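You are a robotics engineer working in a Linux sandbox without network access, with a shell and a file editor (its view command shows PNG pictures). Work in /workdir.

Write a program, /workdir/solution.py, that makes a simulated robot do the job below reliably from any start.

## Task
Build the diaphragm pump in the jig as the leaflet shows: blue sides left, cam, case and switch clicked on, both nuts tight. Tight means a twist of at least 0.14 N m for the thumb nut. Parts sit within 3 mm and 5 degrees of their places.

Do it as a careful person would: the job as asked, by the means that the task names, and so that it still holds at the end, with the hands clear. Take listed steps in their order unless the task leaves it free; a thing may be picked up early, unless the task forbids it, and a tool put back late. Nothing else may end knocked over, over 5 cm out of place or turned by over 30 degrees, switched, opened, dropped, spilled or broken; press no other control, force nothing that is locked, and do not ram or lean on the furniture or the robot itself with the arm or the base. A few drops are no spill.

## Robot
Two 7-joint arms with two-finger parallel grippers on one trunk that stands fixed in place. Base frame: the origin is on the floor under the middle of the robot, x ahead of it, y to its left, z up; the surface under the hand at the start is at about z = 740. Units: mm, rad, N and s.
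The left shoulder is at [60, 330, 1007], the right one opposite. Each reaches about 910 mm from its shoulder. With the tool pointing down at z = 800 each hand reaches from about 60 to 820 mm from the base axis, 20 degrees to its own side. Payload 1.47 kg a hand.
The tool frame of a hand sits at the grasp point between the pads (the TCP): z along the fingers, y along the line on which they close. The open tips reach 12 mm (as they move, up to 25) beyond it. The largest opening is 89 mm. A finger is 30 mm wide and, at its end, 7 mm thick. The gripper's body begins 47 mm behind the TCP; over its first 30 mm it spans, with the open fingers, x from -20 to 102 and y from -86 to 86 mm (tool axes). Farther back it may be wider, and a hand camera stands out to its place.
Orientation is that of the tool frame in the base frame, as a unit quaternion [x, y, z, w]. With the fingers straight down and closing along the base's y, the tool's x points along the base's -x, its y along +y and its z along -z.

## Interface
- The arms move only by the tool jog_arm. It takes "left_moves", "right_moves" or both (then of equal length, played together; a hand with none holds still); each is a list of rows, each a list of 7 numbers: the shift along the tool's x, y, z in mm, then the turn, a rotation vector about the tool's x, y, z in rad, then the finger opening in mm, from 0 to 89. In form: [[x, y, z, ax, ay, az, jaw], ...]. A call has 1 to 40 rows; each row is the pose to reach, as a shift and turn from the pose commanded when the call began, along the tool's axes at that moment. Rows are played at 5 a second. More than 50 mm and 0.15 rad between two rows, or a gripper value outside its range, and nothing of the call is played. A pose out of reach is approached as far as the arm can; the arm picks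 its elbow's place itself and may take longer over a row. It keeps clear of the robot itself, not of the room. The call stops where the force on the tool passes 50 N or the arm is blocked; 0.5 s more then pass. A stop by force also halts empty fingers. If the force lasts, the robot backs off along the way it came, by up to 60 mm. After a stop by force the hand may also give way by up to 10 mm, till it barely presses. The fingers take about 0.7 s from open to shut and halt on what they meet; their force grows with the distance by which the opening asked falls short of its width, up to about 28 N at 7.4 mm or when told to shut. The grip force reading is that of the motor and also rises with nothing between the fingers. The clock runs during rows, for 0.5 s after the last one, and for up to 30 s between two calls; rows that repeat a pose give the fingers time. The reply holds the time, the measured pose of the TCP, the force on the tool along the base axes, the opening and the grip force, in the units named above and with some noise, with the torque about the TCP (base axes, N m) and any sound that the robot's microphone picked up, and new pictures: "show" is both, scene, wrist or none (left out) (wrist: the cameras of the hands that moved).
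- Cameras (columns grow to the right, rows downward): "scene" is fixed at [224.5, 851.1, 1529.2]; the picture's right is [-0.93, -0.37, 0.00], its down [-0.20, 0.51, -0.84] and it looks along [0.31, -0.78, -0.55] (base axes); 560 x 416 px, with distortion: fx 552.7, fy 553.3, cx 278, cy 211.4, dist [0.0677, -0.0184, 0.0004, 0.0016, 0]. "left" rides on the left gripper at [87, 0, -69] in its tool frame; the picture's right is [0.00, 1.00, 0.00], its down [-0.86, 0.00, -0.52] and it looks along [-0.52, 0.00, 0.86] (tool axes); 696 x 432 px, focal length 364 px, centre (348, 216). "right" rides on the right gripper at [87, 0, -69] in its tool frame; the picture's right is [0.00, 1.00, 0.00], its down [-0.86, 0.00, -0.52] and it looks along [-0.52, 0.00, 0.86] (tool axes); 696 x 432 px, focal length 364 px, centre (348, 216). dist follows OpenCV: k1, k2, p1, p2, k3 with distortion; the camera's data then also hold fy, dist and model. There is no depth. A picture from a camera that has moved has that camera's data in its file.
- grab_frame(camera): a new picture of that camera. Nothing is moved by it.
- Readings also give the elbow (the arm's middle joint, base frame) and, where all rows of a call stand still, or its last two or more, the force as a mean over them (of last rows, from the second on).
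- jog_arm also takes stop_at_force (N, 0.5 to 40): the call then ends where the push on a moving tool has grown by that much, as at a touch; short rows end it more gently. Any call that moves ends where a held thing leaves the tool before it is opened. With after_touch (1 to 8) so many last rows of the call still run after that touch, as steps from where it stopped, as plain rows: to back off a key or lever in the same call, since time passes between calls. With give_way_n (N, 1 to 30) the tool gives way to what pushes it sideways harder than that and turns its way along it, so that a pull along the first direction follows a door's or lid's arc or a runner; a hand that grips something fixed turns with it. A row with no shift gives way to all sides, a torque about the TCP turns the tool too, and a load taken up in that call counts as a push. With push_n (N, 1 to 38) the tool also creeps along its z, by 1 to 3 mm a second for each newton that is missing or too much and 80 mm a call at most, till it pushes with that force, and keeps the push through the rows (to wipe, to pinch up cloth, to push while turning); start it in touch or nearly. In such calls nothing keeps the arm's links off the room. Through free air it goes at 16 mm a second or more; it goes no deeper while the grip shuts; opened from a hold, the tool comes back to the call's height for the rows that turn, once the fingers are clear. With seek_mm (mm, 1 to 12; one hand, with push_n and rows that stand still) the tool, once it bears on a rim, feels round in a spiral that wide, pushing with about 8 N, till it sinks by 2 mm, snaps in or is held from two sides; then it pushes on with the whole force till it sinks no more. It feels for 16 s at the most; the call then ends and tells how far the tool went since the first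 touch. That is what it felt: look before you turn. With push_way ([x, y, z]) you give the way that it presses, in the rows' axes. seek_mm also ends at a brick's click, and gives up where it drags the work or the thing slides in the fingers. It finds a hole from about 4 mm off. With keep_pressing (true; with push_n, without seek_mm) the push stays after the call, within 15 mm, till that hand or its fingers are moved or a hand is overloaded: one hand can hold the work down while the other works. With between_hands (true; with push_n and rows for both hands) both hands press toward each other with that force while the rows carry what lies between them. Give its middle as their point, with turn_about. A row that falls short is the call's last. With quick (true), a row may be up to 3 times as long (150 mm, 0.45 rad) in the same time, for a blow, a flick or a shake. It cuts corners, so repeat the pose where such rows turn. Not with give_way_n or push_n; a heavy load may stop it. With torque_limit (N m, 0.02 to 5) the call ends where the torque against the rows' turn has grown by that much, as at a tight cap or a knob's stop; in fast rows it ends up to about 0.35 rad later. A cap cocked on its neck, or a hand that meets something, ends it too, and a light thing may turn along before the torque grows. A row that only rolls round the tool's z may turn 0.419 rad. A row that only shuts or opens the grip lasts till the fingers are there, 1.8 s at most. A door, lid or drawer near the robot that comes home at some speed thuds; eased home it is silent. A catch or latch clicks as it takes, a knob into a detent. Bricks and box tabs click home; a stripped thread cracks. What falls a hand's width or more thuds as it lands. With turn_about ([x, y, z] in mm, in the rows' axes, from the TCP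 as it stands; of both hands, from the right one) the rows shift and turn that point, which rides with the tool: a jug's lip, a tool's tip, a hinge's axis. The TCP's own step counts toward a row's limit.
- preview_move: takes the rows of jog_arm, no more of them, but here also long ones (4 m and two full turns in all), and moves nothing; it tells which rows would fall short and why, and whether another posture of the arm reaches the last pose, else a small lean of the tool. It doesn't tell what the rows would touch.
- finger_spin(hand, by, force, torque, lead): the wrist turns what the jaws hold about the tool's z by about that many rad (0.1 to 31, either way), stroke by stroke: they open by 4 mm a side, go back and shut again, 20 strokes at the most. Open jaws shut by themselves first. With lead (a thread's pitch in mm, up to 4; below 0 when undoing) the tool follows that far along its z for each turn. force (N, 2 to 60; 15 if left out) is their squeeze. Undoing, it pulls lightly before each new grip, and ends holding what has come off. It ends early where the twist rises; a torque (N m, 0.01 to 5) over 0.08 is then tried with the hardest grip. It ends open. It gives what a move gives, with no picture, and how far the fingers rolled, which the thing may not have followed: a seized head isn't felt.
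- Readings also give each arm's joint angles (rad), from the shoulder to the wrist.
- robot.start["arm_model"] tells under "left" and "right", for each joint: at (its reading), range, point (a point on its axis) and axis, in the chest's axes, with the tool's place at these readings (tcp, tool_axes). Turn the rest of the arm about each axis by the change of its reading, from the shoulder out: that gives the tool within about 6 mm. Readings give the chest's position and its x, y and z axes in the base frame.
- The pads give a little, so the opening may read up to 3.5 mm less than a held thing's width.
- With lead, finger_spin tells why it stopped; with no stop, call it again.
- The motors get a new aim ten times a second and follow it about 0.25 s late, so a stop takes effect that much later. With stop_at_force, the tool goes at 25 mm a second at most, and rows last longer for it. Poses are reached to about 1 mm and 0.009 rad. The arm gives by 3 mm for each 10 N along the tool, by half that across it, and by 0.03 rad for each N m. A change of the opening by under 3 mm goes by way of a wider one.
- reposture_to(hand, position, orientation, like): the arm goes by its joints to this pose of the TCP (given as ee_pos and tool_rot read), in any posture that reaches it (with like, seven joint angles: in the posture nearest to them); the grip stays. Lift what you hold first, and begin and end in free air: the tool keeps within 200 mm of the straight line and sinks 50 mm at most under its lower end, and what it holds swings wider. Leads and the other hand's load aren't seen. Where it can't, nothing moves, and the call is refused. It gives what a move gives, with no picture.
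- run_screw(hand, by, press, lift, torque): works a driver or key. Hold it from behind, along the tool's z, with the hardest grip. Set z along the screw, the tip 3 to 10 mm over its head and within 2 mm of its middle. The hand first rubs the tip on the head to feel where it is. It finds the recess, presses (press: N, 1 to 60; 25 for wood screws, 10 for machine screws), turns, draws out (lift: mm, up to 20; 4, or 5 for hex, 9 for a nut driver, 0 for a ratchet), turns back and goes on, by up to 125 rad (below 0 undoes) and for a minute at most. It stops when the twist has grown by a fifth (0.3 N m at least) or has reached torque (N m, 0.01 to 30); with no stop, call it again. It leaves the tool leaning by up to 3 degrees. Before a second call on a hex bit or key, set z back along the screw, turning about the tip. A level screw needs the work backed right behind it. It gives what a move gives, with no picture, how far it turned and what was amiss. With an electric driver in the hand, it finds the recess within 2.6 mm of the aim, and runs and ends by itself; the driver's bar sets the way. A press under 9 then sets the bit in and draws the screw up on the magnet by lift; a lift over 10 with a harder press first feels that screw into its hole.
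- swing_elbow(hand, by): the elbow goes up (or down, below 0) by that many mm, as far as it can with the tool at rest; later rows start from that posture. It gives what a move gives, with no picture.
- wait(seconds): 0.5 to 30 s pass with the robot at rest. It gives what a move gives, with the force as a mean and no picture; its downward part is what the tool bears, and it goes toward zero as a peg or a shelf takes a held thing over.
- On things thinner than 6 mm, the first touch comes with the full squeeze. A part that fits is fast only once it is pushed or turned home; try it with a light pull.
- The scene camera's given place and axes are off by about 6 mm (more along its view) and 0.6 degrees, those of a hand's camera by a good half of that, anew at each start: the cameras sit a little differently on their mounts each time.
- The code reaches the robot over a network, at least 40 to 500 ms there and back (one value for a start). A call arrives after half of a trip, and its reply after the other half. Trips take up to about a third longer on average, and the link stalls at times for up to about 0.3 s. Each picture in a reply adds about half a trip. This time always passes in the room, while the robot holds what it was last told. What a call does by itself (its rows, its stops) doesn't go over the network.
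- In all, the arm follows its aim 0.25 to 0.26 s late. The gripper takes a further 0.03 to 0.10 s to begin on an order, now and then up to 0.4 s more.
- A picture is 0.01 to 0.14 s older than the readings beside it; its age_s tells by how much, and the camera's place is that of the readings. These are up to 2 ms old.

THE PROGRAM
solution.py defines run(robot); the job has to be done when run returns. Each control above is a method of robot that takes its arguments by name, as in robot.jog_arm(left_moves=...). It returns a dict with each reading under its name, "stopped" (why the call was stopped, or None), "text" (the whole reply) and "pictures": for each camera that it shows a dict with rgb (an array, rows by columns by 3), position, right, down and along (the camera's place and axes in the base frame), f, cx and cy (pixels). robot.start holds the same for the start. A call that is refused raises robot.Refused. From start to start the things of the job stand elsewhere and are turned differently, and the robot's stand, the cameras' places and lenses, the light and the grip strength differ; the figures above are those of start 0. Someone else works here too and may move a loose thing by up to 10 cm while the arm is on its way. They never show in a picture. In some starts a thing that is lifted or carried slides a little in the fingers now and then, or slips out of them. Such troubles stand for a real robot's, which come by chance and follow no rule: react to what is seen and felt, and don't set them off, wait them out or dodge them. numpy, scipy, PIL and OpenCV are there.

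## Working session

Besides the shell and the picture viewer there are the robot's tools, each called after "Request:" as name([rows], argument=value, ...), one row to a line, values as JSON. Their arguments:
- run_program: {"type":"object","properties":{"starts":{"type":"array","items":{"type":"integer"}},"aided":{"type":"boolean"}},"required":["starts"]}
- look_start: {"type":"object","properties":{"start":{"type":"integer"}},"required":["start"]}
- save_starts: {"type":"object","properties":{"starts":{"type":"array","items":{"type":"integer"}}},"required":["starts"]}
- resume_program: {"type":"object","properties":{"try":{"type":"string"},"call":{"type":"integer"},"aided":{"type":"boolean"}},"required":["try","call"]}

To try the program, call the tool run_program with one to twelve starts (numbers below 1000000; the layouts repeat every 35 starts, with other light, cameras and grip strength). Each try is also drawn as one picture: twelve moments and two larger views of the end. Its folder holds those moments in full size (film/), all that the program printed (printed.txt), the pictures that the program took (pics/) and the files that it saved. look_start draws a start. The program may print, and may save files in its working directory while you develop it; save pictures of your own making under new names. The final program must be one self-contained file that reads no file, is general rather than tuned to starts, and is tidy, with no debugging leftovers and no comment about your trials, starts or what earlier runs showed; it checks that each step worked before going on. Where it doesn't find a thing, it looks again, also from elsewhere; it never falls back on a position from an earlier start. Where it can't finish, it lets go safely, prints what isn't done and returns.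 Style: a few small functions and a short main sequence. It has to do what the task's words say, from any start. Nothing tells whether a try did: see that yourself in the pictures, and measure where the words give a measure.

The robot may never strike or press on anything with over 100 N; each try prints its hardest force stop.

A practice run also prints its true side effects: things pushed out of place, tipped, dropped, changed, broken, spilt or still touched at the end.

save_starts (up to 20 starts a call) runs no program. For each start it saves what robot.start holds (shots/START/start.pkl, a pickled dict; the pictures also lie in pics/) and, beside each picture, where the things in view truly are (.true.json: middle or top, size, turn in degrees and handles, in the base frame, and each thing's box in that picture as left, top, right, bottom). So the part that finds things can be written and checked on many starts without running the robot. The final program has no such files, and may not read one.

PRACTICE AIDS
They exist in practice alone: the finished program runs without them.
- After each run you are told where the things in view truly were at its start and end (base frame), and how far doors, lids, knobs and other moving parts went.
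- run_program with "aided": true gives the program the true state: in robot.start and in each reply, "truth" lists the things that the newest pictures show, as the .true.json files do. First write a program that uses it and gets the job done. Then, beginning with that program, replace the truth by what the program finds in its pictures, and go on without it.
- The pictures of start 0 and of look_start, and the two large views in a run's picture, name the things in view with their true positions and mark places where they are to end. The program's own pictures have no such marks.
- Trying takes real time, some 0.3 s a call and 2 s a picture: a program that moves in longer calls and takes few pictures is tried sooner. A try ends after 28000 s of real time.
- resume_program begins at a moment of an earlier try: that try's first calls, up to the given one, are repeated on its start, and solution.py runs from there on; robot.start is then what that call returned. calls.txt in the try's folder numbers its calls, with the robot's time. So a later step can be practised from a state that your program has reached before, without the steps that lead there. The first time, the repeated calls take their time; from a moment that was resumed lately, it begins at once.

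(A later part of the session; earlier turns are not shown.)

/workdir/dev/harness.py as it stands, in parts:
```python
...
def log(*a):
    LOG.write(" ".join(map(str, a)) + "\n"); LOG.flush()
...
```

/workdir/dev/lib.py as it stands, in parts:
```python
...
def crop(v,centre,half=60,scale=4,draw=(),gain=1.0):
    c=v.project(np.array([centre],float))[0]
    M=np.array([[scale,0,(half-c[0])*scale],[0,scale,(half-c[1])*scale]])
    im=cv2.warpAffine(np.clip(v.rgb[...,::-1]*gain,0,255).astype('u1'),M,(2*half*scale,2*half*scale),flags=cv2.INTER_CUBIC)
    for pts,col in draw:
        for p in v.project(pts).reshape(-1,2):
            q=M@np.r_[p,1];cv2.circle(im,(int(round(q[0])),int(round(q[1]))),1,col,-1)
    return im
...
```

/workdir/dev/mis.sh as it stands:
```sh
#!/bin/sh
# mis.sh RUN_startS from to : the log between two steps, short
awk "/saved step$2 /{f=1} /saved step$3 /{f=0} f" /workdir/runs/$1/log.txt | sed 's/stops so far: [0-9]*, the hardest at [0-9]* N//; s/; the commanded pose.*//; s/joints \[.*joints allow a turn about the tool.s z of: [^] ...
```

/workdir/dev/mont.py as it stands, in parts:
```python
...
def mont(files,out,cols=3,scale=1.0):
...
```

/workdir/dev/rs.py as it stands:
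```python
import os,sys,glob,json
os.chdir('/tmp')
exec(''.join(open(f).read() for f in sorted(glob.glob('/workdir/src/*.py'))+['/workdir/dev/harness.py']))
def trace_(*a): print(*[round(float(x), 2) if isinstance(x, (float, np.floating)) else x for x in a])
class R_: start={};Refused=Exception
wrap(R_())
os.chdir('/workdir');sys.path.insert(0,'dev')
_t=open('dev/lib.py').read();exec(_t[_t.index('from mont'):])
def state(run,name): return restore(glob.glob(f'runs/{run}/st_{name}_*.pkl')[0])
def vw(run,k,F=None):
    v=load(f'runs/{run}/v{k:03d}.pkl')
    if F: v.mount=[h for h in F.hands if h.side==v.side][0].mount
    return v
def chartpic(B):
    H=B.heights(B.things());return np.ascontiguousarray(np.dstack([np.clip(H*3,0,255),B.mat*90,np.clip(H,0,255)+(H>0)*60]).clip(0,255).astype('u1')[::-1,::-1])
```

Request:
run_program(starts=[42,44,45,46,47,48,50,51,52,53,55,62], aided=true)

```text
start 42: the program ran to its end; ended at 2672 s after 1103 calls; force stops 0; side effects: none; picture: runs/036_start42/film.png
truly, at the start (base frame, mm): large motor middle [806.0, 84.0, 772.0], turned -48.0 degrees; wobble plate middle [687.0, 317.0, 748.0], turned -37.0 degrees; diaphragm holder middle [512.0, 247.0, 747.0], turned 36.0 degrees; valve plate middle [699.0, -58.0, 746.0], turned -127.0 degrees; blue inlet valve middle [668.0, 258.0, 748.0], turned 179.0 degrees; red outlet valve middle [631.0, -130.0, 748.0], turned -74.0 degrees; pump head middle [552.0, -82.0, 751.0], turned -71.0 degrees; brass cam middle [720.0, 237.0, 745.0], turned -82.0 degrees; crank case middle [779.0, 220.0, 775.0], turned 94.0 degrees; thumb nut middle [509.0, 115.0, 747.0], turned 138.0 degrees; thumb nut middle [453.0, 94.0, 747.0], turned 136.0 degrees; pressure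 switch middle [537.0, 6.0, 753.0], turned -152.0 degrees; piped intake weight middle [707.0, 414.0, 757.0], turned 90.0 degrees
truly, at the end (base frame, mm): large motor middle [660.0, 125.0, 778.0], turned -93.0 degrees; diaphragm holder middle [660.0, 126.0, 817.0], turned 86.0 degrees; valve plate middle [660.0, 125.0, 830.0], turned -94.0 degrees; pump head middle [660.0, 125.0, 847.0], turned -94.0 degrees; crank case middle [660.0, 125.0, 826.0], turned 86.0 degrees; thumb nut middle [642.0, 146.0, 859.0], turned 103.0 degrees; thumb nut middle [678.0, 105.0, 859.0], turned 123.0 degrees; pressure switch middle [660.0, 125.0, 865.0], turned -49.0 degrees; piped intake weight middle [707.0, 414.0, 757.0], turned 90.0 degrees; short intake tube middle [712.0, 464.0, 760.0]; piped bottle collar middle [743.0, 492.0, 770.0], turned -90.0 degrees; leaded lamp plate middle [767.0, 455.0, 770.0], turned -90.0 degrees; short feed tube middle [769.0, 500.0, 773.0]
Mishap: the left hand was stopped on its way.
Mishap: the crank case slid in the fingers.
Mishap: the crank case slid in the fingers.
Mishap: the crank case slid in the fingers.
Mishap: the left hand was stopped on its way.
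Mishap: the left hand was stopped on its way.
Mishap: the left hand was stopped on its way.
Mishap: the fingers missed the thumb nut.
Mishap: the left hand was stopped on its way.
Mishap: the left hand was stopped on its way.
The pump is built.

start 44: the program ran to its end; ended at 2243 s after 866 calls; force stops 0; side effects: none; picture: runs/036_start44/film.png
truly, at the start (base frame, mm): large motor middle [613.0, 177.0, 772.0], turned -123.0 degrees; wobble plate middle [678.0, -15.0, 748.0], turned 162.0 degrees; diaphragm holder middle [477.0, 199.0, 747.0], turned -2.0 degrees; valve plate middle [430.0, 103.0, 746.0], turned 141.0 degrees; blue inlet valve middle [735.0, 72.0, 748.0], turned -127.0 degrees; red outlet valve middle [535.0, 116.0, 748.0], turned -33.0 degrees; pump head middle [705.0, -168.0, 751.0], turned 136.0 degrees; brass cam middle [717.0, 122.0, 745.0], turned -115.0 degrees; crank case middle [642.0, 249.0, 775.0], turned -2.0 degrees; thumb nut middle [554.0, -41.0, 747.0], turned -61.0 degrees; thumb nut middle [452.0, -66.0, 747.0], turned -168.0 degrees; pressure switch middle [567.0, -130.0, 753.0], turned -4.0 degrees; piped intake weight middle [657.0, 364.0, 757.0], turned 90.0 degrees; short intake tube middle [662.0, 415.0, 760.0]; leaded lamp plate middle [717.0, 405.0, 770.0], turned -90.0 degrees; piped bottle collar middle [693.0, 442.0, 770.0], turned -90.0 degrees
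truly, at the end (base frame, mm): diaphragm holder middle [609.0, 75.0, 817.0], turned -93.0 degrees; valve plate middle [609.0, 75.0, 830.0], turned -93.0 degrees; pump head middle [611.0, 75.0, 847.0], turned -93.0 degrees; crank case middle [610.0, 75.0, 826.0], turned -93.0 degrees; thumb nut middle [628.0, 56.0, 859.0], turned -111.0 degrees; thumb nut middle [592.0, 95.0, 859.0], turned 131.0 degrees; pressure switch middle [611.0, 75.0, 865.0], turned 82.0 degrees; piped intake weight middle [657.0, 364.0, 757.0], turned 90.0 degrees; short intake tube middle [662.0, 415.0, 760.0]; piped bottle collar middle [693.0, 442.0, 770.0], turned -90.0 degrees; leaded battery cell middle [667.0, 538.0, 765.0], turned -180.0 degrees; pump clamp middle [495.0, 690.0, 752.0], turned -90.0 degrees; leaded lamp plate middle [717.0, 405.0, 770.0], turned -90.0 degrees; black cell wire middle [686.0, 517.0, 757.0]; red cell wire middle [684.0, 522.0, 757.0]; short feed tube middle [719.0, 450.0, 773.0]
Mishap: the left hand was stopped on its way.
Mishap: the right hand was stopped on its way.
The pump is built.

start 45: the program ran to its end; ended at 2941 s after 1288 calls; force stops 0; side effects: none; picture: runs/036_start45/film.png
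truly, at the start (base frame, mm): large motor middle [511.0, 326.0, 772.0], turned -80.0 degrees; wobble plate middle [455.0, 166.0, 748.0], turned 32.0 degrees; diaphragm holder middle [378.0, 262.0, 747.0], turned -150.0 degrees; valve plate middle [741.0, 285.0, 746.0], turned 155.0 degrees; blue inlet valve middle [687.0, 29.0, 748.0], turned -55.0 degrees; red outlet valve middle [562.0, -110.0, 748.0], turned 95.0 degrees; pump head middle [570.0, 12.0, 751.0], turned 102.0 degrees; brass cam middle [719.0, 126.0, 745.0], turned -177.0 degrees; crank case middle [655.0, 238.0, 775.0], turned 93.0 degrees; thumb nut middle [411.0, 33.0, 747.0], turned 113.0 degrees; thumb nut middle [464.0, -26.0, 747.0], turned -153.0 degrees; pressure switch middle [702.0, -120.0, 753.0], turned -150.0 degrees; piped intake weight middle [657.0, 414.0, 757.0], turned 90.0 degrees; short intake tube middle [662.0, 464.0, 760.0]; piped bottle collar middle [693.0, 492.0, 770.0], turned -90.0 degrees; leaded lamp plate middle [717.0, 455.0, 770.0], turned -90.0 degrees
truly, at the end (base frame, mm): diaphragm holder middle [610.0, 125.0, 817.0], turned 88.0 degrees; valve plate middle [610.0, 125.0, 830.0], turned -92.0 degrees; pump head middle [610.0, 125.0, 847.0], turned -92.0 degrees; crank case middle [610.0, 125.0, 826.0], turned 87.0 degrees; thumb nut middle [628.0, 105.0, 859.0], turned 78.0 degrees; thumb nut middle [592.0, 145.0, 859.0], turned 158.0 degrees; pressure switch middle [610.0, 125.0, 865.0], turned -40.0 degrees; piped intake weight middle [657.0, 414.0, 757.0], turned 90.0 degrees; short intake tube middle [662.0, 464.0, 760.0]; piped bottle collar middle [693.0, 492.0, 770.0], turned -90.0 degrees; leaded lamp plate middle [717.0, 455.0, 770.0], turned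 -90.0 degrees; leaded battery cell middle [667.0, 588.0, 765.0], turned -180.0 degrees; short feed tube middle [719.0, 500.0, 773.0]; black cell wire middle [686.0, 567.0, 757.0]; red cell wire middle [684.0, 572.0, 757.0]; pump clamp middle [495.0, 740.0, 752.0], turned -90.0 degrees
Mishap: the left hand was stopped on its way.
Mishap: the left hand was stopped on its way.
Mishap: the fingers missed the wobble plate.
Mishap: the left hand was stopped on its way.
Mishap: the left hand was stopped on its way.
Mishap: the diaphragm holder does not go into its seat.
Mishap: the left hand was stopped on its way.
Mishap: the left hand was stopped on its way.
Mishap: the left hand was stopped on its way.
The pump is built.

start 46: the program ran to its end; ended at 1882 s after 786 calls; force stops 0; side effects: none; picture: runs/036_start46/film.png
truly, at the start (base frame, mm): large motor middle [714.0, 89.0, 772.0], turned 120.0 degrees; wobble plate middle [770.0, -105.0, 748.0], turned -55.0 degrees; diaphragm holder middle [500.0, 83.0, 747.0], turned 162.0 degrees; valve plate middle [561.0, -228.0, 746.0], turned -26.0 degrees; blue inlet valve middle [597.0, 83.0, 748.0], turned 149.0 degrees; red outlet valve middle [794.0, 29.0, 748.0], turned -19.0 degrees; pump head middle [685.0, -207.0, 751.0], turned -9.0 degrees; brass cam middle [746.0, 22.0, 745.0], turned -56.0 degrees; crank case middle [614.0, 150.0, 775.0], turned 16.0 degrees; thumb nut middle [544.0, 7.0, 747.0], turned -116.0 degrees; thumb nut middle [666.0, -117.0, 747.0], turned 86.0 degrees; pressure switch middle [558.0, -60.0, 753.0], turned 140.0 degrees; piped intake weight middle [707.0, 264.0, 757.0], turned 90.0 degrees; short intake tube middle [712.0, 315.0, 760.0]
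truly, at the end (base frame, mm): diaphragm holder middle [660.0, -24.0, 817.0], turned 88.0 degrees; valve plate middle [660.0, -24.0, 830.0], turned -92.0 degrees; red outlet valve middle [660.0, -35.0, 838.0], turned -123.0 degrees; pump head middle [660.0, -24.0, 847.0], turned -92.0 degrees; crank case middle [660.0, -24.0, 826.0], turned 88.0 degrees; thumb nut middle [642.0, -5.0, 859.0], turned -151.0 degrees; thumb nut middle [678.0, -44.0, 859.0], turned 95.0 degrees; pressure switch middle [660.0, -24.0, 865.0], turned 149.0 degrees; leaded battery cell middle [717.0, 438.0, 765.0], turned -180.0 degrees; short intake tube middle [712.0, 315.0, 760.0]; piped intake weight middle [707.0, 264.0, 757.0], turned 90.0 degrees; red cell wire middle [734.0, 422.0, 757.0]; black cell wire middle [736.0, 417.0, 757.0]; piped bottle collar middle [743.0, 342.0, 770.0], turned -90.0 degrees; leaded pump middle [767.0, 398.0, 770.0], turned -90.0 degrees; short feed tube middle [769.0, 350.0, 773.0]
Mishap: the right hand was stopped on its way.
Mishap: the wobble plate slid in the fingers.
Mishap: the right hand was stopped on its way.
Mishap: the right hand was stopped on its way.
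The pump is built.

start 47: the program ran to its end; ended at 1414 s after 524 calls; force stops 0; side effects: none; picture: runs/036_start47/film.png
truly, at the start (base frame, mm): large motor middle [665.0, 175.0, 772.0], turned -1.0 degrees; wobble plate middle [542.0, -14.0, 748.0], turned -167.0 degrees; diaphragm holder middle [468.0, -21.0, 747.0], turned 106.0 degrees; valve plate middle [682.0, 89.0, 746.0], turned -131.0 degrees; blue inlet valve middle [534.0, 179.0, 748.0], turned -135.0 degrees; red outlet valve middle [687.0, -301.0, 748.0], turned -37.0 degrees; pump head middle [524.0, 80.0, 751.0], turned -94.0 degrees; brass cam middle [712.0, -6.0, 745.0], turned 12.0 degrees; crank case middle [600.0, 144.0, 775.0], turned -84.0 degrees; thumb nut middle [695.0, -112.0, 747.0], turned 92.0 degrees; thumb nut middle [482.0, -180.0, 747.0], turned 65.0 degrees; pressure switch middle [672.0, -180.0, 753.0], turned 34.0 degrees; piped intake weight middle [657.0, 264.0, 757.0], turned 90.0 degrees; short intake tube middle [662.0, 315.0, 760.0]; piped bottle collar middle [693.0, 342.0, 770.0], turned -90.0 degrees; leaded lamp plate middle [717.0, 305.0, 770.0], turned -90.0 degrees
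truly, at the end (base frame, mm): large motor middle [610.0, -25.0, 778.0], turned -90.0 degrees; wobble plate middle [542.0, -14.0, 748.0], turned -167.0 degrees; diaphragm holder middle [468.0, -21.0, 747.0], turned 106.0 degrees; valve plate middle [391.0, -126.0, 746.0], turned -163.0 degrees; blue inlet valve middle [534.0, 179.0, 748.0], turned -135.0 degrees; red outlet valve middle [687.0, -301.0, 748.0], turned -37.0 degrees; pump head middle [351.0, 54.0, 751.0], turned -109.0 degrees; brass cam middle [610.0, -25.0, 805.0], turned 156.0 degrees; crank case middle [633.0, 50.0, 761.0], turned 81.0 degrees; thumb nut middle [695.0, -112.0, 747.0], turned 92.0 degrees; thumb nut middle [482.0, -180.0, 747.0], turned 65.0 degrees; pressure switch middle [672.0, -180.0, 753.0], turned 34.0 degrees; pump clamp middle [495.0, 590.0, 752.0], turned -90.0 degrees; short intake tube middle [662.0, 315.0, 760.0]; piped intake weight middle [657.0, 264.0, 757.0], turned 90.0 degrees; leaded lamp plate middle [717.0, 305.0, 770.0], turned -90.0 degrees
Mishap: the left hand was stopped on its way.
Mishap: the right hand was stopped on its way.
Mishap: the left hand was stopped on its way.
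Mishap: there is no room to take hold of the crank case.
Mishap: there is no room to take hold of the crank case.
Mishap: there is no room to take hold of the crank case.
Not done: the crank case was not found; not fitted: crank case, wobble plate, diaphragm holder, valve plate, blue inlet valve, red outlet valve, pump head, thumb nut, thumb nut, pressure switch.

start 48: the program ran to its end; ended at 1950 s after 726 calls; force stops 0; side effects: none; picture: runs/036_start48/film.png
truly, at the start (base frame, mm): large motor middle [507.0, 125.0, 772.0], turned -107.0 degrees; wobble plate middle [614.0, 122.0, 748.0], turned -138.0 degrees; diaphragm holder middle [478.0, -132.0, 747.0], turned 77.0 degrees; valve plate middle [718.0, -204.0, 746.0], turned -162.0 degrees; blue inlet valve middle [545.0, -50.0, 748.0], turned -146.0 degrees; red outlet valve middle [528.0, -197.0, 748.0], turned 110.0 degrees; pump head middle [813.0, -261.0, 751.0], turned -119.0 degrees; brass cam middle [791.0, 24.0, 745.0], turned -36.0 degrees; crank case middle [610.0, 205.0, 775.0], turned 25.0 degrees; thumb nut middle [582.0, -118.0, 747.0], turned -5.0 degrees; thumb nut middle [652.0, -100.0, 747.0], turned -175.0 degrees; pressure switch middle [515.0, -264.0, 753.0], turned 92.0 degrees
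truly, at the end (base frame, mm): large motor middle [660.0, 25.0, 778.0], turned -93.0 degrees; diaphragm holder middle [660.0, 25.0, 817.0], turned 87.0 degrees; valve plate middle [660.0, 25.0, 830.0], turned -92.0 degrees; pump head middle [660.0, 25.0, 847.0], turned -92.0 degrees; crank case middle [660.0, 25.0, 826.0], turned 87.0 degrees; thumb nut middle [678.0, 6.0, 859.0], turned -51.0 degrees; thumb nut middle [642.0, 45.0, 859.0], turned -118.0 degrees; pressure switch middle [660.0, 25.0, 865.0], turned 123.0 degrees; short intake tube middle [712.0, 364.0, 760.0]; piped intake weight middle [707.0, 314.0, 757.0], turned 90.0 degrees; piped bottle collar middle [743.0, 392.0, 770.0], turned -90.0 degrees; red cell wire middle [734.0, 472.0, 757.0]; black cell wire middle [736.0, 467.0, 757.0]; short feed tube middle [769.0, 400.0, 773.0]; leaded lamp plate middle [767.0, 355.0, 770.0], turned -90.0 degrees; leaded pump middle [767.0, 447.0, 770.0], turned -90.0 degrees
Mishap: the left hand was stopped on its way.
Mishap: the left hand was stopped on its way.
Mishap: the fingers met something on the way to the pump head.
Mishap: the right hand was stopped on its way.
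The pump is built.

start 50: the program ran to its end; ended at 1935 s after 793 calls; force stops 0; side effects: none; picture: runs/036_start50/film.png
truly, at the start (base frame, mm): large motor middle [679.0, 241.0, 772.0], turned 101.0 degrees; wobble plate middle [522.0, 96.0, 748.0], turned 177.0 degrees; diaphragm holder middle [481.0, 183.0, 747.0], turned 24.0 degrees; valve plate middle [757.0, -176.0, 746.0], turned -101.0 degrees; blue inlet valve middle [614.0, -257.0, 748.0], turned 72.0 degrees; red outlet valve middle [590.0, 112.0, 748.0], turned 33.0 degrees; pump head middle [725.0, 54.0, 751.0], turned -108.0 degrees; brass cam middle [746.0, 154.0, 745.0], turned -23.0 degrees; crank case middle [593.0, 175.0, 775.0], turned -73.0 degrees; thumb nut middle [533.0, 32.0, 747.0], turned 155.0 degrees; thumb nut middle [440.0, 3.0, 747.0], turned 8.0 degrees; pressure switch middle [614.0, -135.0, 753.0], turned -25.0 degrees; piped intake weight middle [657.0, 314.0, 757.0], turned 90.0 degrees; short intake tube middle [662.0, 365.0, 760.0]; piped bottle collar middle [693.0, 392.0, 770.0], turned -90.0 degrees; leaded lamp plate middle [717.0, 355.0, 770.0], turned -90.0 degrees
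truly, at the end (base frame, mm): pressure switch middle [610.0, 26.0, 865.0], turned -84.0 degrees; short intake tube middle [662.0, 365.0, 760.0]; piped intake weight middle [657.0, 314.0, 757.0], turned 90.0 degrees; piped bottle collar middle [693.0, 392.0, 770.0], turned -90.0 degrees; short feed tube middle [719.0, 400.0, 773.0]; leaded lamp plate middle [717.0, 355.0, 770.0], turned -90.0 degrees; black lamp wire middle [761.0, 461.0, 759.0]; red lamp wire middle [767.0, 460.0, 757.0]
Mishap: the left hand was stopped on its way.
Mishap: the left hand was stopped on its way.
Mishap: the right hand was stopped on its way.
Mishap: the right hand was stopped on its way.
The pump is built.

start 51: the program ran to its end; ended at 3501 s after 1233 calls; force stops 0; side effects: none; picture: runs/036_start51/film.png
truly, at the start (base frame, mm): large motor middle [765.0, -73.0, 772.0], turned -94.0 degrees; wobble plate middle [716.0, -154.0, 748.0], turned 41.0 degrees; diaphragm holder middle [522.0, 159.0, 747.0], turned 113.0 degrees; valve plate middle [420.0, -131.0, 746.0], turned 141.0 degrees; blue inlet valve middle [530.0, -152.0, 748.0], turned -86.0 degrees; red outlet valve middle [604.0, -292.0, 748.0], turned 98.0 degrees; pump head middle [705.0, -241.0, 751.0], turned -106.0 degrees; brass cam middle [818.0, 123.0, 745.0], turned 153.0 degrees; crank case middle [680.0, 135.0, 775.0], turned -99.0 degrees; thumb nut middle [473.0, 16.0, 747.0], turned 158.0 degrees; thumb nut middle [531.0, -97.0, 747.0], turned 72.0 degrees; pressure switch middle [533.0, -35.0, 753.0], turned -74.0 degrees
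truly, at the end (base frame, mm): large motor middle [660.0, -25.0, 778.0], turned -93.0 degrees; diaphragm holder middle [660.0, -24.0, 817.0], turned -92.0 degrees; valve plate middle [660.0, -24.0, 830.0], turned -92.0 degrees; pump head middle [660.0, -24.0, 848.0], turned -93.0 degrees; crank case middle [660.0, -25.0, 826.0], turned -93.0 degrees; thumb nut middle [642.0, -5.0, 859.0], turned 84.0 degrees; thumb nut middle [400.0, -25.0, 747.0], turned 122.0 degrees; pressure switch middle [533.0, -35.0, 753.0], turned -74.0 degrees; short intake tube middle [712.0, 315.0, 760.0]; piped intake weight middle [707.0, 264.0, 757.0], turned 90.0 degrees; leaded lamp plate middle [767.0, 305.0, 770.0], turned -90.0 degrees
Mishap: the right hand was stopped on its way.
Mishap: the left hand was stopped on its way.
Mishap: the right hand was stopped on its way.
Mishap: the right hand was stopped on its way.
Mishap: the right hand was stopped on its way.
Mishap: the right hand was stopped on its way.
Mishap: the right hand was stopped on its way.
Not done: the thumb nut could not be fitted; not fitted: thumb nut, pressure switch.

start 52: the program ran to its end; ended at 1660 s after 647 calls; force stops 0; side effects: none; picture: runs/036_start52/film.png
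truly, at the start (base frame, mm): large motor middle [581.0, -147.0, 772.0], turned -167.0 degrees; wobble plate middle [671.0, 69.0, 748.0], turned 80.0 degrees; diaphragm holder middle [473.0, 26.0, 747.0], turned 2.0 degrees; valve plate middle [593.0, -245.0, 746.0], turned -8.0 degrees; blue inlet valve middle [664.0, 234.0, 748.0], turned 18.0 degrees; red outlet valve middle [526.0, -102.0, 748.0], turned 91.0 degrees; pump head middle [700.0, -178.0, 751.0], turned -130.0 degrees; brass cam middle [533.0, 98.0, 745.0], turned -111.0 degrees; crank case middle [634.0, 159.0, 775.0], turned -76.0 degrees; thumb nut middle [563.0, -87.0, 747.0], turned -178.0 degrees; thumb nut middle [617.0, -80.0, 747.0], turned 100.0 degrees; pressure switch middle [372.0, -151.0, 753.0], turned -121.0 degrees; piped intake weight middle [657.0, 314.0, 757.0], turned 90.0 degrees; short intake tube middle [662.0, 365.0, 760.0]; pump leaflet middle [876.0, 41.0, 873.0], turned -93.0 degrees; leaded lamp plate middle [717.0, 355.0, 770.0], turned -90.0 degrees
truly, at the end (base frame, mm): diaphragm holder middle [610.0, 25.0, 817.0], turned 87.0 degrees; valve plate middle [610.0, 25.0, 830.0], turned -93.0 degrees; pump head middle [610.0, 25.0, 847.0], turned -93.0 degrees; crank case middle [610.0, 26.0, 826.0], turned -93.0 degrees; thumb nut middle [592.0, 46.0, 859.0], turned -111.0 degrees; thumb nut middle [628.0, 6.0, 859.0], turned 70.0 degrees; pressure switch middle [610.0, 25.0, 865.0], turned -133.0 degrees; pump clamp middle [495.0, 640.0, 752.0], turned -90.0 degrees; short intake tube middle [662.0, 365.0, 760.0]; piped intake weight middle [657.0, 314.0, 757.0], turned 90.0 degrees; leaded battery cell middle [667.0, 488.0, 765.0], turned -180.0 degrees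; piped bottle collar middle [693.0, 392.0, 770.0], turned -90.0 degrees; red cell wire middle [684.0, 472.0, 757.0]; black cell wire middle [686.0, 467.0, 757.0]; short feed tube middle [719.0, 400.0, 773.0]; leaded lamp plate middle [717.0, 355.0, 770.0], turned -90.0 degrees
Mishap: the right hand was stopped on its way.
Mishap: the left hand was stopped on its way.
Mishap: the right hand was stopped on its way.
Mishap: the right hand was stopped on its way.
The pump is built.

start 53: the program ran to its end; ended at 1667 s after 674 calls; force stops 0; side effects: none; picture: runs/036_start53/film.png
truly, at the start (base frame, mm): large motor middle [676.0, 110.0, 772.0], turned -170.0 degrees; wobble plate middle [523.0, -163.0, 748.0], turned -178.0 degrees; diaphragm holder middle [385.0, 11.0, 747.0], turned 93.0 degrees; valve plate middle [723.0, -63.0, 746.0], turned -178.0 degrees; blue inlet valve middle [719.0, -264.0, 748.0], turned -148.0 degrees; red outlet valve middle [572.0, -333.0, 748.0], turned 33.0 degrees; pump head middle [437.0, -227.0, 751.0], turned -138.0 degrees; brass cam middle [685.0, 63.0, 745.0], turned -3.0 degrees; crank case middle [600.0, 91.0, 775.0], turned 177.0 degrees; thumb nut middle [517.0, -115.0, 747.0], turned 112.0 degrees; thumb nut middle [635.0, -196.0, 747.0], turned 71.0 degrees; pressure switch middle [557.0, -226.0, 753.0], turned 145.0 degrees; piped intake weight middle [657.0, 214.0, 757.0], turned 90.0 degrees; short intake tube middle [662.0, 265.0, 760.0]; piped bottle collar middle [693.0, 292.0, 770.0], turned -90.0 degrees; leaded lamp plate middle [717.0, 255.0, 770.0], turned -90.0 degrees
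truly, at the end (base frame, mm): large motor middle [610.0, -75.0, 778.0], turned -90.0 degrees; wobble plate middle [610.0, -73.0, 814.0], turned -163.0 degrees; diaphragm holder middle [385.0, 11.0, 747.0], turned 93.0 degrees; valve plate middle [370.0, -116.0, 746.0], turned -165.0 degrees; blue inlet valve middle [719.0, -264.0, 748.0], turned -148.0 degrees; red outlet valve middle [572.0, -333.0, 748.0], turned 33.0 degrees; pump head middle [437.0, -227.0, 751.0], turned -138.0 degrees; crank case middle [610.0, -75.0, 826.0], turned 91.0 degrees; thumb nut middle [489.0, -36.0, 747.0], turned 93.0 degrees; pressure switch middle [557.0, -226.0, 753.0], turned 145.0 degrees; pump clamp middle [495.0, 540.0, 752.0], turned -90.0 degrees; leaded battery cell middle [667.0, 388.0, 765.0], turned -180.0 degrees; short intake tube middle [662.0, 265.0, 760.0]; black cell wire middle [686.0, 367.0, 757.0]; bare housing half middle [545.0, 605.0, 748.0], turned -90.0 degrees; piped intake weight middle [657.0, 214.0, 757.0], turned 90.0 degrees
Mishap: the left hand was stopped on its way.
Mishap: the right hand was stopped on its way.
Mishap: there is no room to take hold of the wobble plate.
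Mishap: there is no room to take hold of the wobble plate.
Mishap: there is no room to take hold of the wobble plate.
Mishap: there is no room to take hold of the wobble plate.
Mishap: there is no room to take hold of the wobble plate.
Mishap: there is no room to take hold of the wobble plate.
Not done: the wobble plate was not found; not fitted: wobble plate, diaphragm holder, valve plate, blue inlet valve, red outlet valve, pump head, thumb nut, thumb nut, pressure switch.

start 55: the program ran to its end; ended at 1593 s after 723 calls; force stops 0; side effects: none; picture: runs/036_start55/film.png
truly, at the start (base frame, mm): large motor middle [448.0, 217.0, 772.0], turned -168.0 degrees; wobble plate middle [533.0, 206.0, 748.0], turned 12.0 degrees; diaphragm holder middle [614.0, 260.0, 747.0], turned 25.0 degrees; valve plate middle [766.0, -173.0, 746.0], turned 162.0 degrees; blue inlet valve middle [611.0, -41.0, 748.0], turned -76.0 degrees; red outlet valve middle [760.0, 28.0, 748.0], turned 134.0 degrees; pump head middle [511.0, 21.0, 751.0], turned -111.0 degrees; brass cam middle [778.0, 160.0, 745.0], turned -153.0 degrees; crank case middle [764.0, 269.0, 775.0], turned -163.0 degrees; thumb nut middle [573.0, 130.0, 747.0], turned -179.0 degrees; thumb nut middle [743.0, -54.0, 747.0], turned 75.0 degrees; pressure switch middle [522.0, -110.0, 753.0], turned -141.0 degrees; piped intake weight middle [707.0, 364.0, 757.0], turned 90.0 degrees; short intake tube middle [712.0, 415.0, 760.0]; piped bottle collar middle [743.0, 442.0, 770.0], turned -90.0 degrees; leaded lamp plate middle [767.0, 405.0, 770.0], turned -90.0 degrees
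truly, at the end (base frame, mm): large motor middle [660.0, 75.0, 778.0], turned -90.0 degrees; wobble plate middle [552.0, 318.0, 750.0], turned -67.0 degrees; diaphragm holder middle [381.0, 15.0, 747.0], turned -13.0 degrees; valve plate middle [766.0, -173.0, 746.0], turned 162.0 degrees; blue inlet valve middle [611.0, -41.0, 748.0], turned -76.0 degrees; red outlet valve middle [760.0, 28.0, 748.0], turned 134.0 degrees; pump head middle [511.0, 21.0, 751.0], turned -111.0 degrees; brass cam middle [660.0, 75.0, 805.0], turned 179.0 degrees; crank case middle [660.0, 75.0, 826.0], turned 91.0 degrees; thumb nut middle [573.0, 130.0, 747.0], turned -179.0 degrees; thumb nut middle [743.0, -54.0, 747.0], turned 75.0 degrees; pressure switch middle [522.0, -110.0, 753.0], turned -141.0 degrees; piped intake weight middle [707.0, 364.0, 757.0], turned 90.0 degrees; short intake tube middle [712.0, 415.0, 760.0]; pump clamp middle [545.0, 690.0, 752.0], turned -90.0 degrees; piped bottle collar middle [743.0, 442.0, 770.0], turned -90.0 degrees
Mishap: the left hand was stopped on its way.
Mishap: there is no room to take hold of the wobble plate.
Mishap: there is no room to take hold of the wobble plate.
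Mishap: there is no room to take hold of the wobble plate.
Mishap: there is no room to take hold of the wobble plate.
Mishap: there is no room to take hold of the wobble plate.
Mishap: there is no room to take hold of the wobble plate.
Mishap: there is no room to take hold of the wobble plate.
Mishap: there is no room to take hold of the wobble plate.
Mishap: there is no room to take hold of the wobble plate.
Mishap: there is no room to take hold of the wobble plate.
Mishap: there is no room to take hold of the wobble plate.
Mishap: there is no room to take hold of the wobble plate.
Mishap: there is no room to take hold of the wobble plate.
Mishap: there is no room to take hold of the wobble plate.
Not done: the wobble plate could not be fitted; not fitted: wobble plate, diaphragm holder, valve plate, blue inlet valve, red outlet valve, pump head, thumb nut, thumb nut, pressure switch.

start 62: the program ran to its end; ended at 3253 s after 1425 calls; force stops 0; side effects: none; picture: runs/036_start62/film.png
truly, at the start (base frame, mm): large motor middle [645.0, 150.0, 772.0], turned -133.0 degrees; wobble plate middle [773.0, 230.0, 748.0], turned -166.0 degrees; diaphragm holder middle [496.0, 73.0, 747.0], turned -7.0 degrees; valve plate middle [646.0, -101.0, 746.0], turned -76.0 degrees; blue inlet valve middle [464.0, 153.0, 748.0], turned 6.0 degrees; red outlet valve middle [537.0, -203.0, 748.0], turned 169.0 degrees; pump head middle [718.0, 56.0, 751.0], turned -64.0 degrees; brass cam middle [732.0, 178.0, 745.0], turned 76.0 degrees; crank case middle [665.0, 233.0, 775.0], turned 140.0 degrees; thumb nut middle [506.0, -82.0, 747.0], turned -8.0 degrees; thumb nut middle [550.0, -117.0, 747.0], turned 84.0 degrees; pressure switch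 middle [505.0, -126.0, 753.0], turned 19.0 degrees; pump clamp middle [495.0, 640.0, 752.0], turned -90.0 degrees; bare housing half middle [545.0, 705.0, 748.0], turned -90.0 degrees; leaded battery cell middle [667.0, 488.0, 765.0], turned -180.0 degrees; red cell wire middle [684.0, 472.0, 757.0]
truly, at the end (base frame, mm): large motor middle [614.0, 40.0, 802.0], turned -93.0 degrees; wobble plate middle [773.0, 230.0, 748.0], turned -166.0 degrees; diaphragm holder middle [496.0, 73.0, 747.0], turned -7.0 degrees; valve plate middle [646.0, -101.0, 746.0], turned -76.0 degrees; blue inlet valve middle [464.0, 153.0, 748.0], turned 6.0 degrees; red outlet valve middle [537.0, -203.0, 748.0], turned 169.0 degrees; pump head middle [718.0, 56.0, 751.0], turned -64.0 degrees; brass cam middle [732.0, 178.0, 745.0], turned 76.0 degrees; crank case middle [665.0, 233.0, 775.0], turned 140.0 degrees; thumb nut middle [506.0, -82.0, 747.0], turned -8.0 degrees; thumb nut middle [550.0, -117.0, 747.0], turned 84.0 degrees; pressure switch middle [505.0, -126.0, 753.0], turned 19.0 degrees; pump clamp middle [495.0, 640.0, 752.0], turned -90.0 degrees; short intake tube middle [662.0, 365.0, 760.0]; piped intake weight middle [657.0, 314.0, 757.0], turned 90.0 degrees; piped bottle collar middle [693.0, 392.0, 770.0], turned -90.0 degrees
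Mishap: the left hand was stopped on its way.
Mishap: the fingers missed the motor.
Mishap: there is no room to take hold of the motor.
Mishap: there is no room to take hold of the motor.
Mishap: there is no room to take hold of the motor.
Mishap: there is no room to take hold of the motor.
Mishap: there is no room to take hold of the motor.
Mishap: there is no room to take hold of the motor.
Mishap: there is no room to take hold of the motor.
Mishap: there is no room to take hold of the motor.
Mishap: the fingers missed the motor.
Mishap: there is no room to take hold of the motor.
Not done: the motor was not found; not fitted: motor, cam, crank case, wobble plate, diaphragm holder, valve plate, blue inlet valve, red outlet valve, pump head, thumb nut, thumb nut, pressure switch.
```

```bash
cd /workdir; grep -c "FORCED DROP" runs/036_*/log.txt | tr '\n' ' ' | sed 's/runs.036_start//g; s/.log.txt//g'; echo; f() { sh dev/mis.sh $1 $2 $3 170 | grep -v -E "TRAVEL FAILED|TWISTED" | sed "s/'size': [^]]*\], //; s/'foot_top_z.*//; s/np.float64//" | sed -n "$4"; echo ....; }; f 036_start47 2 3 '5,13p'; f 036_start53 3 4 '5,13p'; f 036_start55 3 4 '5,16p'; f 036_start62 0 1 '5,22p'; f 036_start51 10 11 '5,30p'
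```

```text
42:6 44:2 45:6 46:2 47:3 48:3 50:4 51:7 52:4 53:2 55:1 62:1 
FORCED DROP at [610.3 -24.3 847.1] row 8 of 12
PRINT Mishap: the left hand was stopped on its way.
   TRUTH {'name': 'crank case', 'centre': [633.0, 50.0, 761.0], 'yaw': 81.0, 'tilt': 123, 
[312] inspect [ 0.22  2.52 -2.15 -3.1   3.42 -3.32] 0.16
[312] blot [636.  18. 750.] 0.28
[312] study fallen [655.23  29.67 780.08] [-0.66  0.55 -0.52] 0.56 True
[312] plan valve plate left [681.59  88.91  -0.7 ] roll 1.24 lean 0.15 cost 1.33 goal (array([ 390.16, -124.74,  740.  ]), (1.0))
[317] hover [ 0.41  1.38 -0.03 -0.   -0.   -0.03] [0.8, 0.75]
[323] taken [-0.46 -0.67 -0.15 -0.   -0.   -0.  ] 0.65 52.2
....
FORCED DROP at [609.  -74.4 849.5] row 10 of 14
PRINT Mishap: the right hand was stopped on its way.
   TRUTH {'name': 'wobble plate', 'centre': [610.0, -73.0, 814.0], 'yaw': -163.0, 'tilt': 17, 
[272] inspect [ 0.53  1.38  0.78 -0.51  3.11  0.47] 0.33
[272] blot [612.  -72.  810.3] 0.34
[272] blot [582. -34. 750.] 0.1
[272] blot [ 630. -120.  750.] 0.08
[272] study fallen [609.73 -75.38 806.27] [-0.    0.3   0.95] 0.58 True
[272] study exact [609.81 -75.03 806.72] [-0.02  0.31  0.95] 0.62
....
   #185 t377 jog_arm left {} pos [648.2  89.  905.6] F [-0.1 -0.4  1. ] T [ 0.03 -0.02  0.  ] w 38.6 g 0.0 | heard: thud
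FORCED DROP at [648.2  89.  905.6] row 15 of 24
PRINT Mishap: the left hand was stopped on its way.
[198] inspect [ 0.45  0.93 -7.74 -7.23  4.79  0.56] 0.28
[204] blot [554. 306. 740.] 0.41
[216] study upright [551.19 317.3  740.02   0.     0.    -0.  ] 0.39
[216] blot [552. 316. 740.] 0.54
[216] study fallen [551.63 318.56 741.03] [-0.04 -0.08  1.  ] 0.84 False
[216] plan diaphragm holder left [614.36 259.47   2.  ] roll 2.13 lean 0.0 cost 0.32 goal (array([380.04,  15.  , 740.  ]), (1.0))
[219] hover [-0.06 -0.12  0.06 -0.   -0.   -0.01] [0.85, 0.87]
[225] taken [ 0.52  0.5   0.18  0.   -0.   -0.  ] 0.91 52.0
   #227 t479 jog_arm left {'stop_at_force': 3} pos [380.6  14.2 766.2] F [-0.6  0.5  0.1] T [ 0.05 -0.01 -0.02] w 52.0 g 27.4 | stopped in row 7 (left hand): the force on
....
FORCED DROP at [610.9  28.3 876.7] row 11 of 18
PRINT Mishap: the left hand was stopped on its way.
[114] inspect [-0.48 -1.49  3.3  -5.74 -3.11 -6.05] 0.13
[114] blot [632.  70. 750.] 0.1
[114] blot [566.  22. 740.] 0.09
[114] study fallen [612.93  47.   767.04] [ 0.03 -0.08  1.  ] 0.0 True
[114] study exact [613.42  41.17 770.51] [-0.01 -0.01  1.  ] 0.41
[114] plan motor left [612.93  47.    -1.62] roll 1.99 lean 0.0 cost 30.11 goal (array([428.01, -34.66, 741.52]), (1.0))
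PRINT Mishap: the fingers missed the motor.
[134] inspect [ 0.61  1.84 -0.54 -3.29  0.19 -0.95] 0.15
[134] blot [634.  84. 740.] 0.12
[134] study fallen [611.44  60.85 766.02] [ 0.11 -0.37  0.92] -0.05 True
[134] study exact [612.    54.78 767.25] [ 0.08 -0.26  0.96] 0.2
[149] inspect [-1.6  -0.76  2.37 -4.61  1.54 -0.37] 0.14
[149] blot [632.  70. 750.] 0.11
[149] blot [568.  22. 740.] 0.09
[149] study fallen [608.84  40.34 764.93] [0.15 0.15 0.98] -0.03 True
[149] study exact [606.63  47.89 767.91] [ 0.18 -0.11  0.98] 0.21
....
   #844 t2283 jog_arm right {} pos [668.8 -47.9 909.9] F [ 0.2 -0.5  0. ] T [ 0.02  0.02 -0.03] w 26.8 g 0.1 | heard: thud
FORCED DROP at [668.8 -47.9 909.9] row 8 of 14
PRINT Mishap: the right hand was stopped on its way.
   TRUTH {'name': 'thumb nut', 'centre': [556.0, -197.0, 747.0], 'yaw': -144.0, 'tilt': 180, 
[857] inspect [-3.66 -1.32 -2.47 -0.81 -0.78 -4.86] 0.1
[863] blot [ 558. -194.  740.] 0.52
[875] study upright [ 559.85 -195.03  739.98    0.      0.     -0.  ] 0.19
[875] blot [ 556. -198.  740.] 0.67
[875] study fallen [ 555.54 -197.39  754.14] [ 0.01  0.01 -1.  ] 0.8 False
[875] plan thumb nut right [ 555.54 -197.39    0.02] roll 1.31 lean 0.0 cost 30.21 goal (array([399.88, -24.64, 754.14]), (-1.0))
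   #882 t2388 jog_arm right {'stop_at_force': 3} pos [409.4 -20.6 766.9] F [ 0.1 -0.2  0.2] T [ 0.03 -0.01  0.01] w 22.3 g 27.2 | stopped in row 7 (right hand): the force
   TRUTH {'name': 'thumb nut', 'centre': [400.0, -25.0, 747.0], 'yaw': 122.0, 'tilt': 180, 
[898] study upright [398.74 -22.64 740.     0.     0.    -0.  ] 0.19
[898] blot [400. -26. 740.] 0.6
[898] study fallen [400.64 -25.2  754.05] [-0.  0. -1.] 0.73 False
[898] plan thumb nut left [400.64 -25.2   -0.  ] roll 0.93 lean 0.0 cost 30.31 goal (array([399.93, -24.71, 754.05]), (-1.0))
   #907 t2468 jog_arm left {'stop_at_force': 3} pos [407.9 -29.7 766.9] F [1.4 0.9 0.9] T [0.02 0.   0.02] w 22.0 g 28.3 | stopped in row 7 (left hand): the force on the 
[923] study upright [397.82 -22.44 740.01   0.     0.    -0.  ] 0.16
[923] blot [398. -24. 740.] 0.59
[923] study fallen [399.92 -24.8  754.11] [-0.    0.01 -1.  ] 0.69 False
[923] plan thumb nut left [399.92 -24.8    0.  ] roll 1.38 lean 0.0 cost 30.21 goal (array([399.98, -24.68, 754.11]), (-1.0))
   #931 t2548 jog_arm left {'stop_at_force': 3} pos [408.7 -30.  767.3] F [0.3 0.1 0.4] T [0.   0.01 0.  ] w 21.6 g 27.6 | stopped in row 7 (left hand): the force on the 
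[947] study upright [398.28 -22.47 740.03   0.     0.    -0.  ] 0.18
[947] blot [398. -24. 740.] 0.58
[947] study fallen [400.26 -24.64 754.06] [ 0.   -0.01 -1.  ] 0.67 False
[947] plan thumb nut left [400.26 -24.64   0.  ] roll 1.11 lean 0.0 cost 30.28 goal (array([399.89, -24.78, 754.06]), (-1.0))
....
```

```bash
cd /workdir; export OMP_NUM_THREADS=1 OPENBLAS_NUM_THREADS=1; cat >> dev/rs.py <<'E'
def upto(run,call,n=4):
    import re as _re
    return [int(m[1]) for m in _re.finditer(r'view (\d+) \w+ call (\d+)',open(f'runs/{run}/log.txt').read()) if int(m[2])<=call][-n:]
E
cat > /tmp/v1.py <<'E'
exec(open('/workdir/dev/rs.py').read())
ims=[]
def row(run,call,c,mm=70):
    for k in upto(run,call):
        v=vw(run,k);h=int(mm*364/norm(v.eye-np.array(c)));ims.append(cv2.resize(crop(v,c,h,3),(260,260)))
row('036_start47',312,(633,50,761),90)
row('036_start53',272,(610,-73,814),50)
row('036_start55',216,(552,318,750),80)
row('036_start62',114,(614,40,790),70)
mont(ims,'/tmp/m.png',4)
E
python /tmp/v1.py
```

```text
(no output)
```

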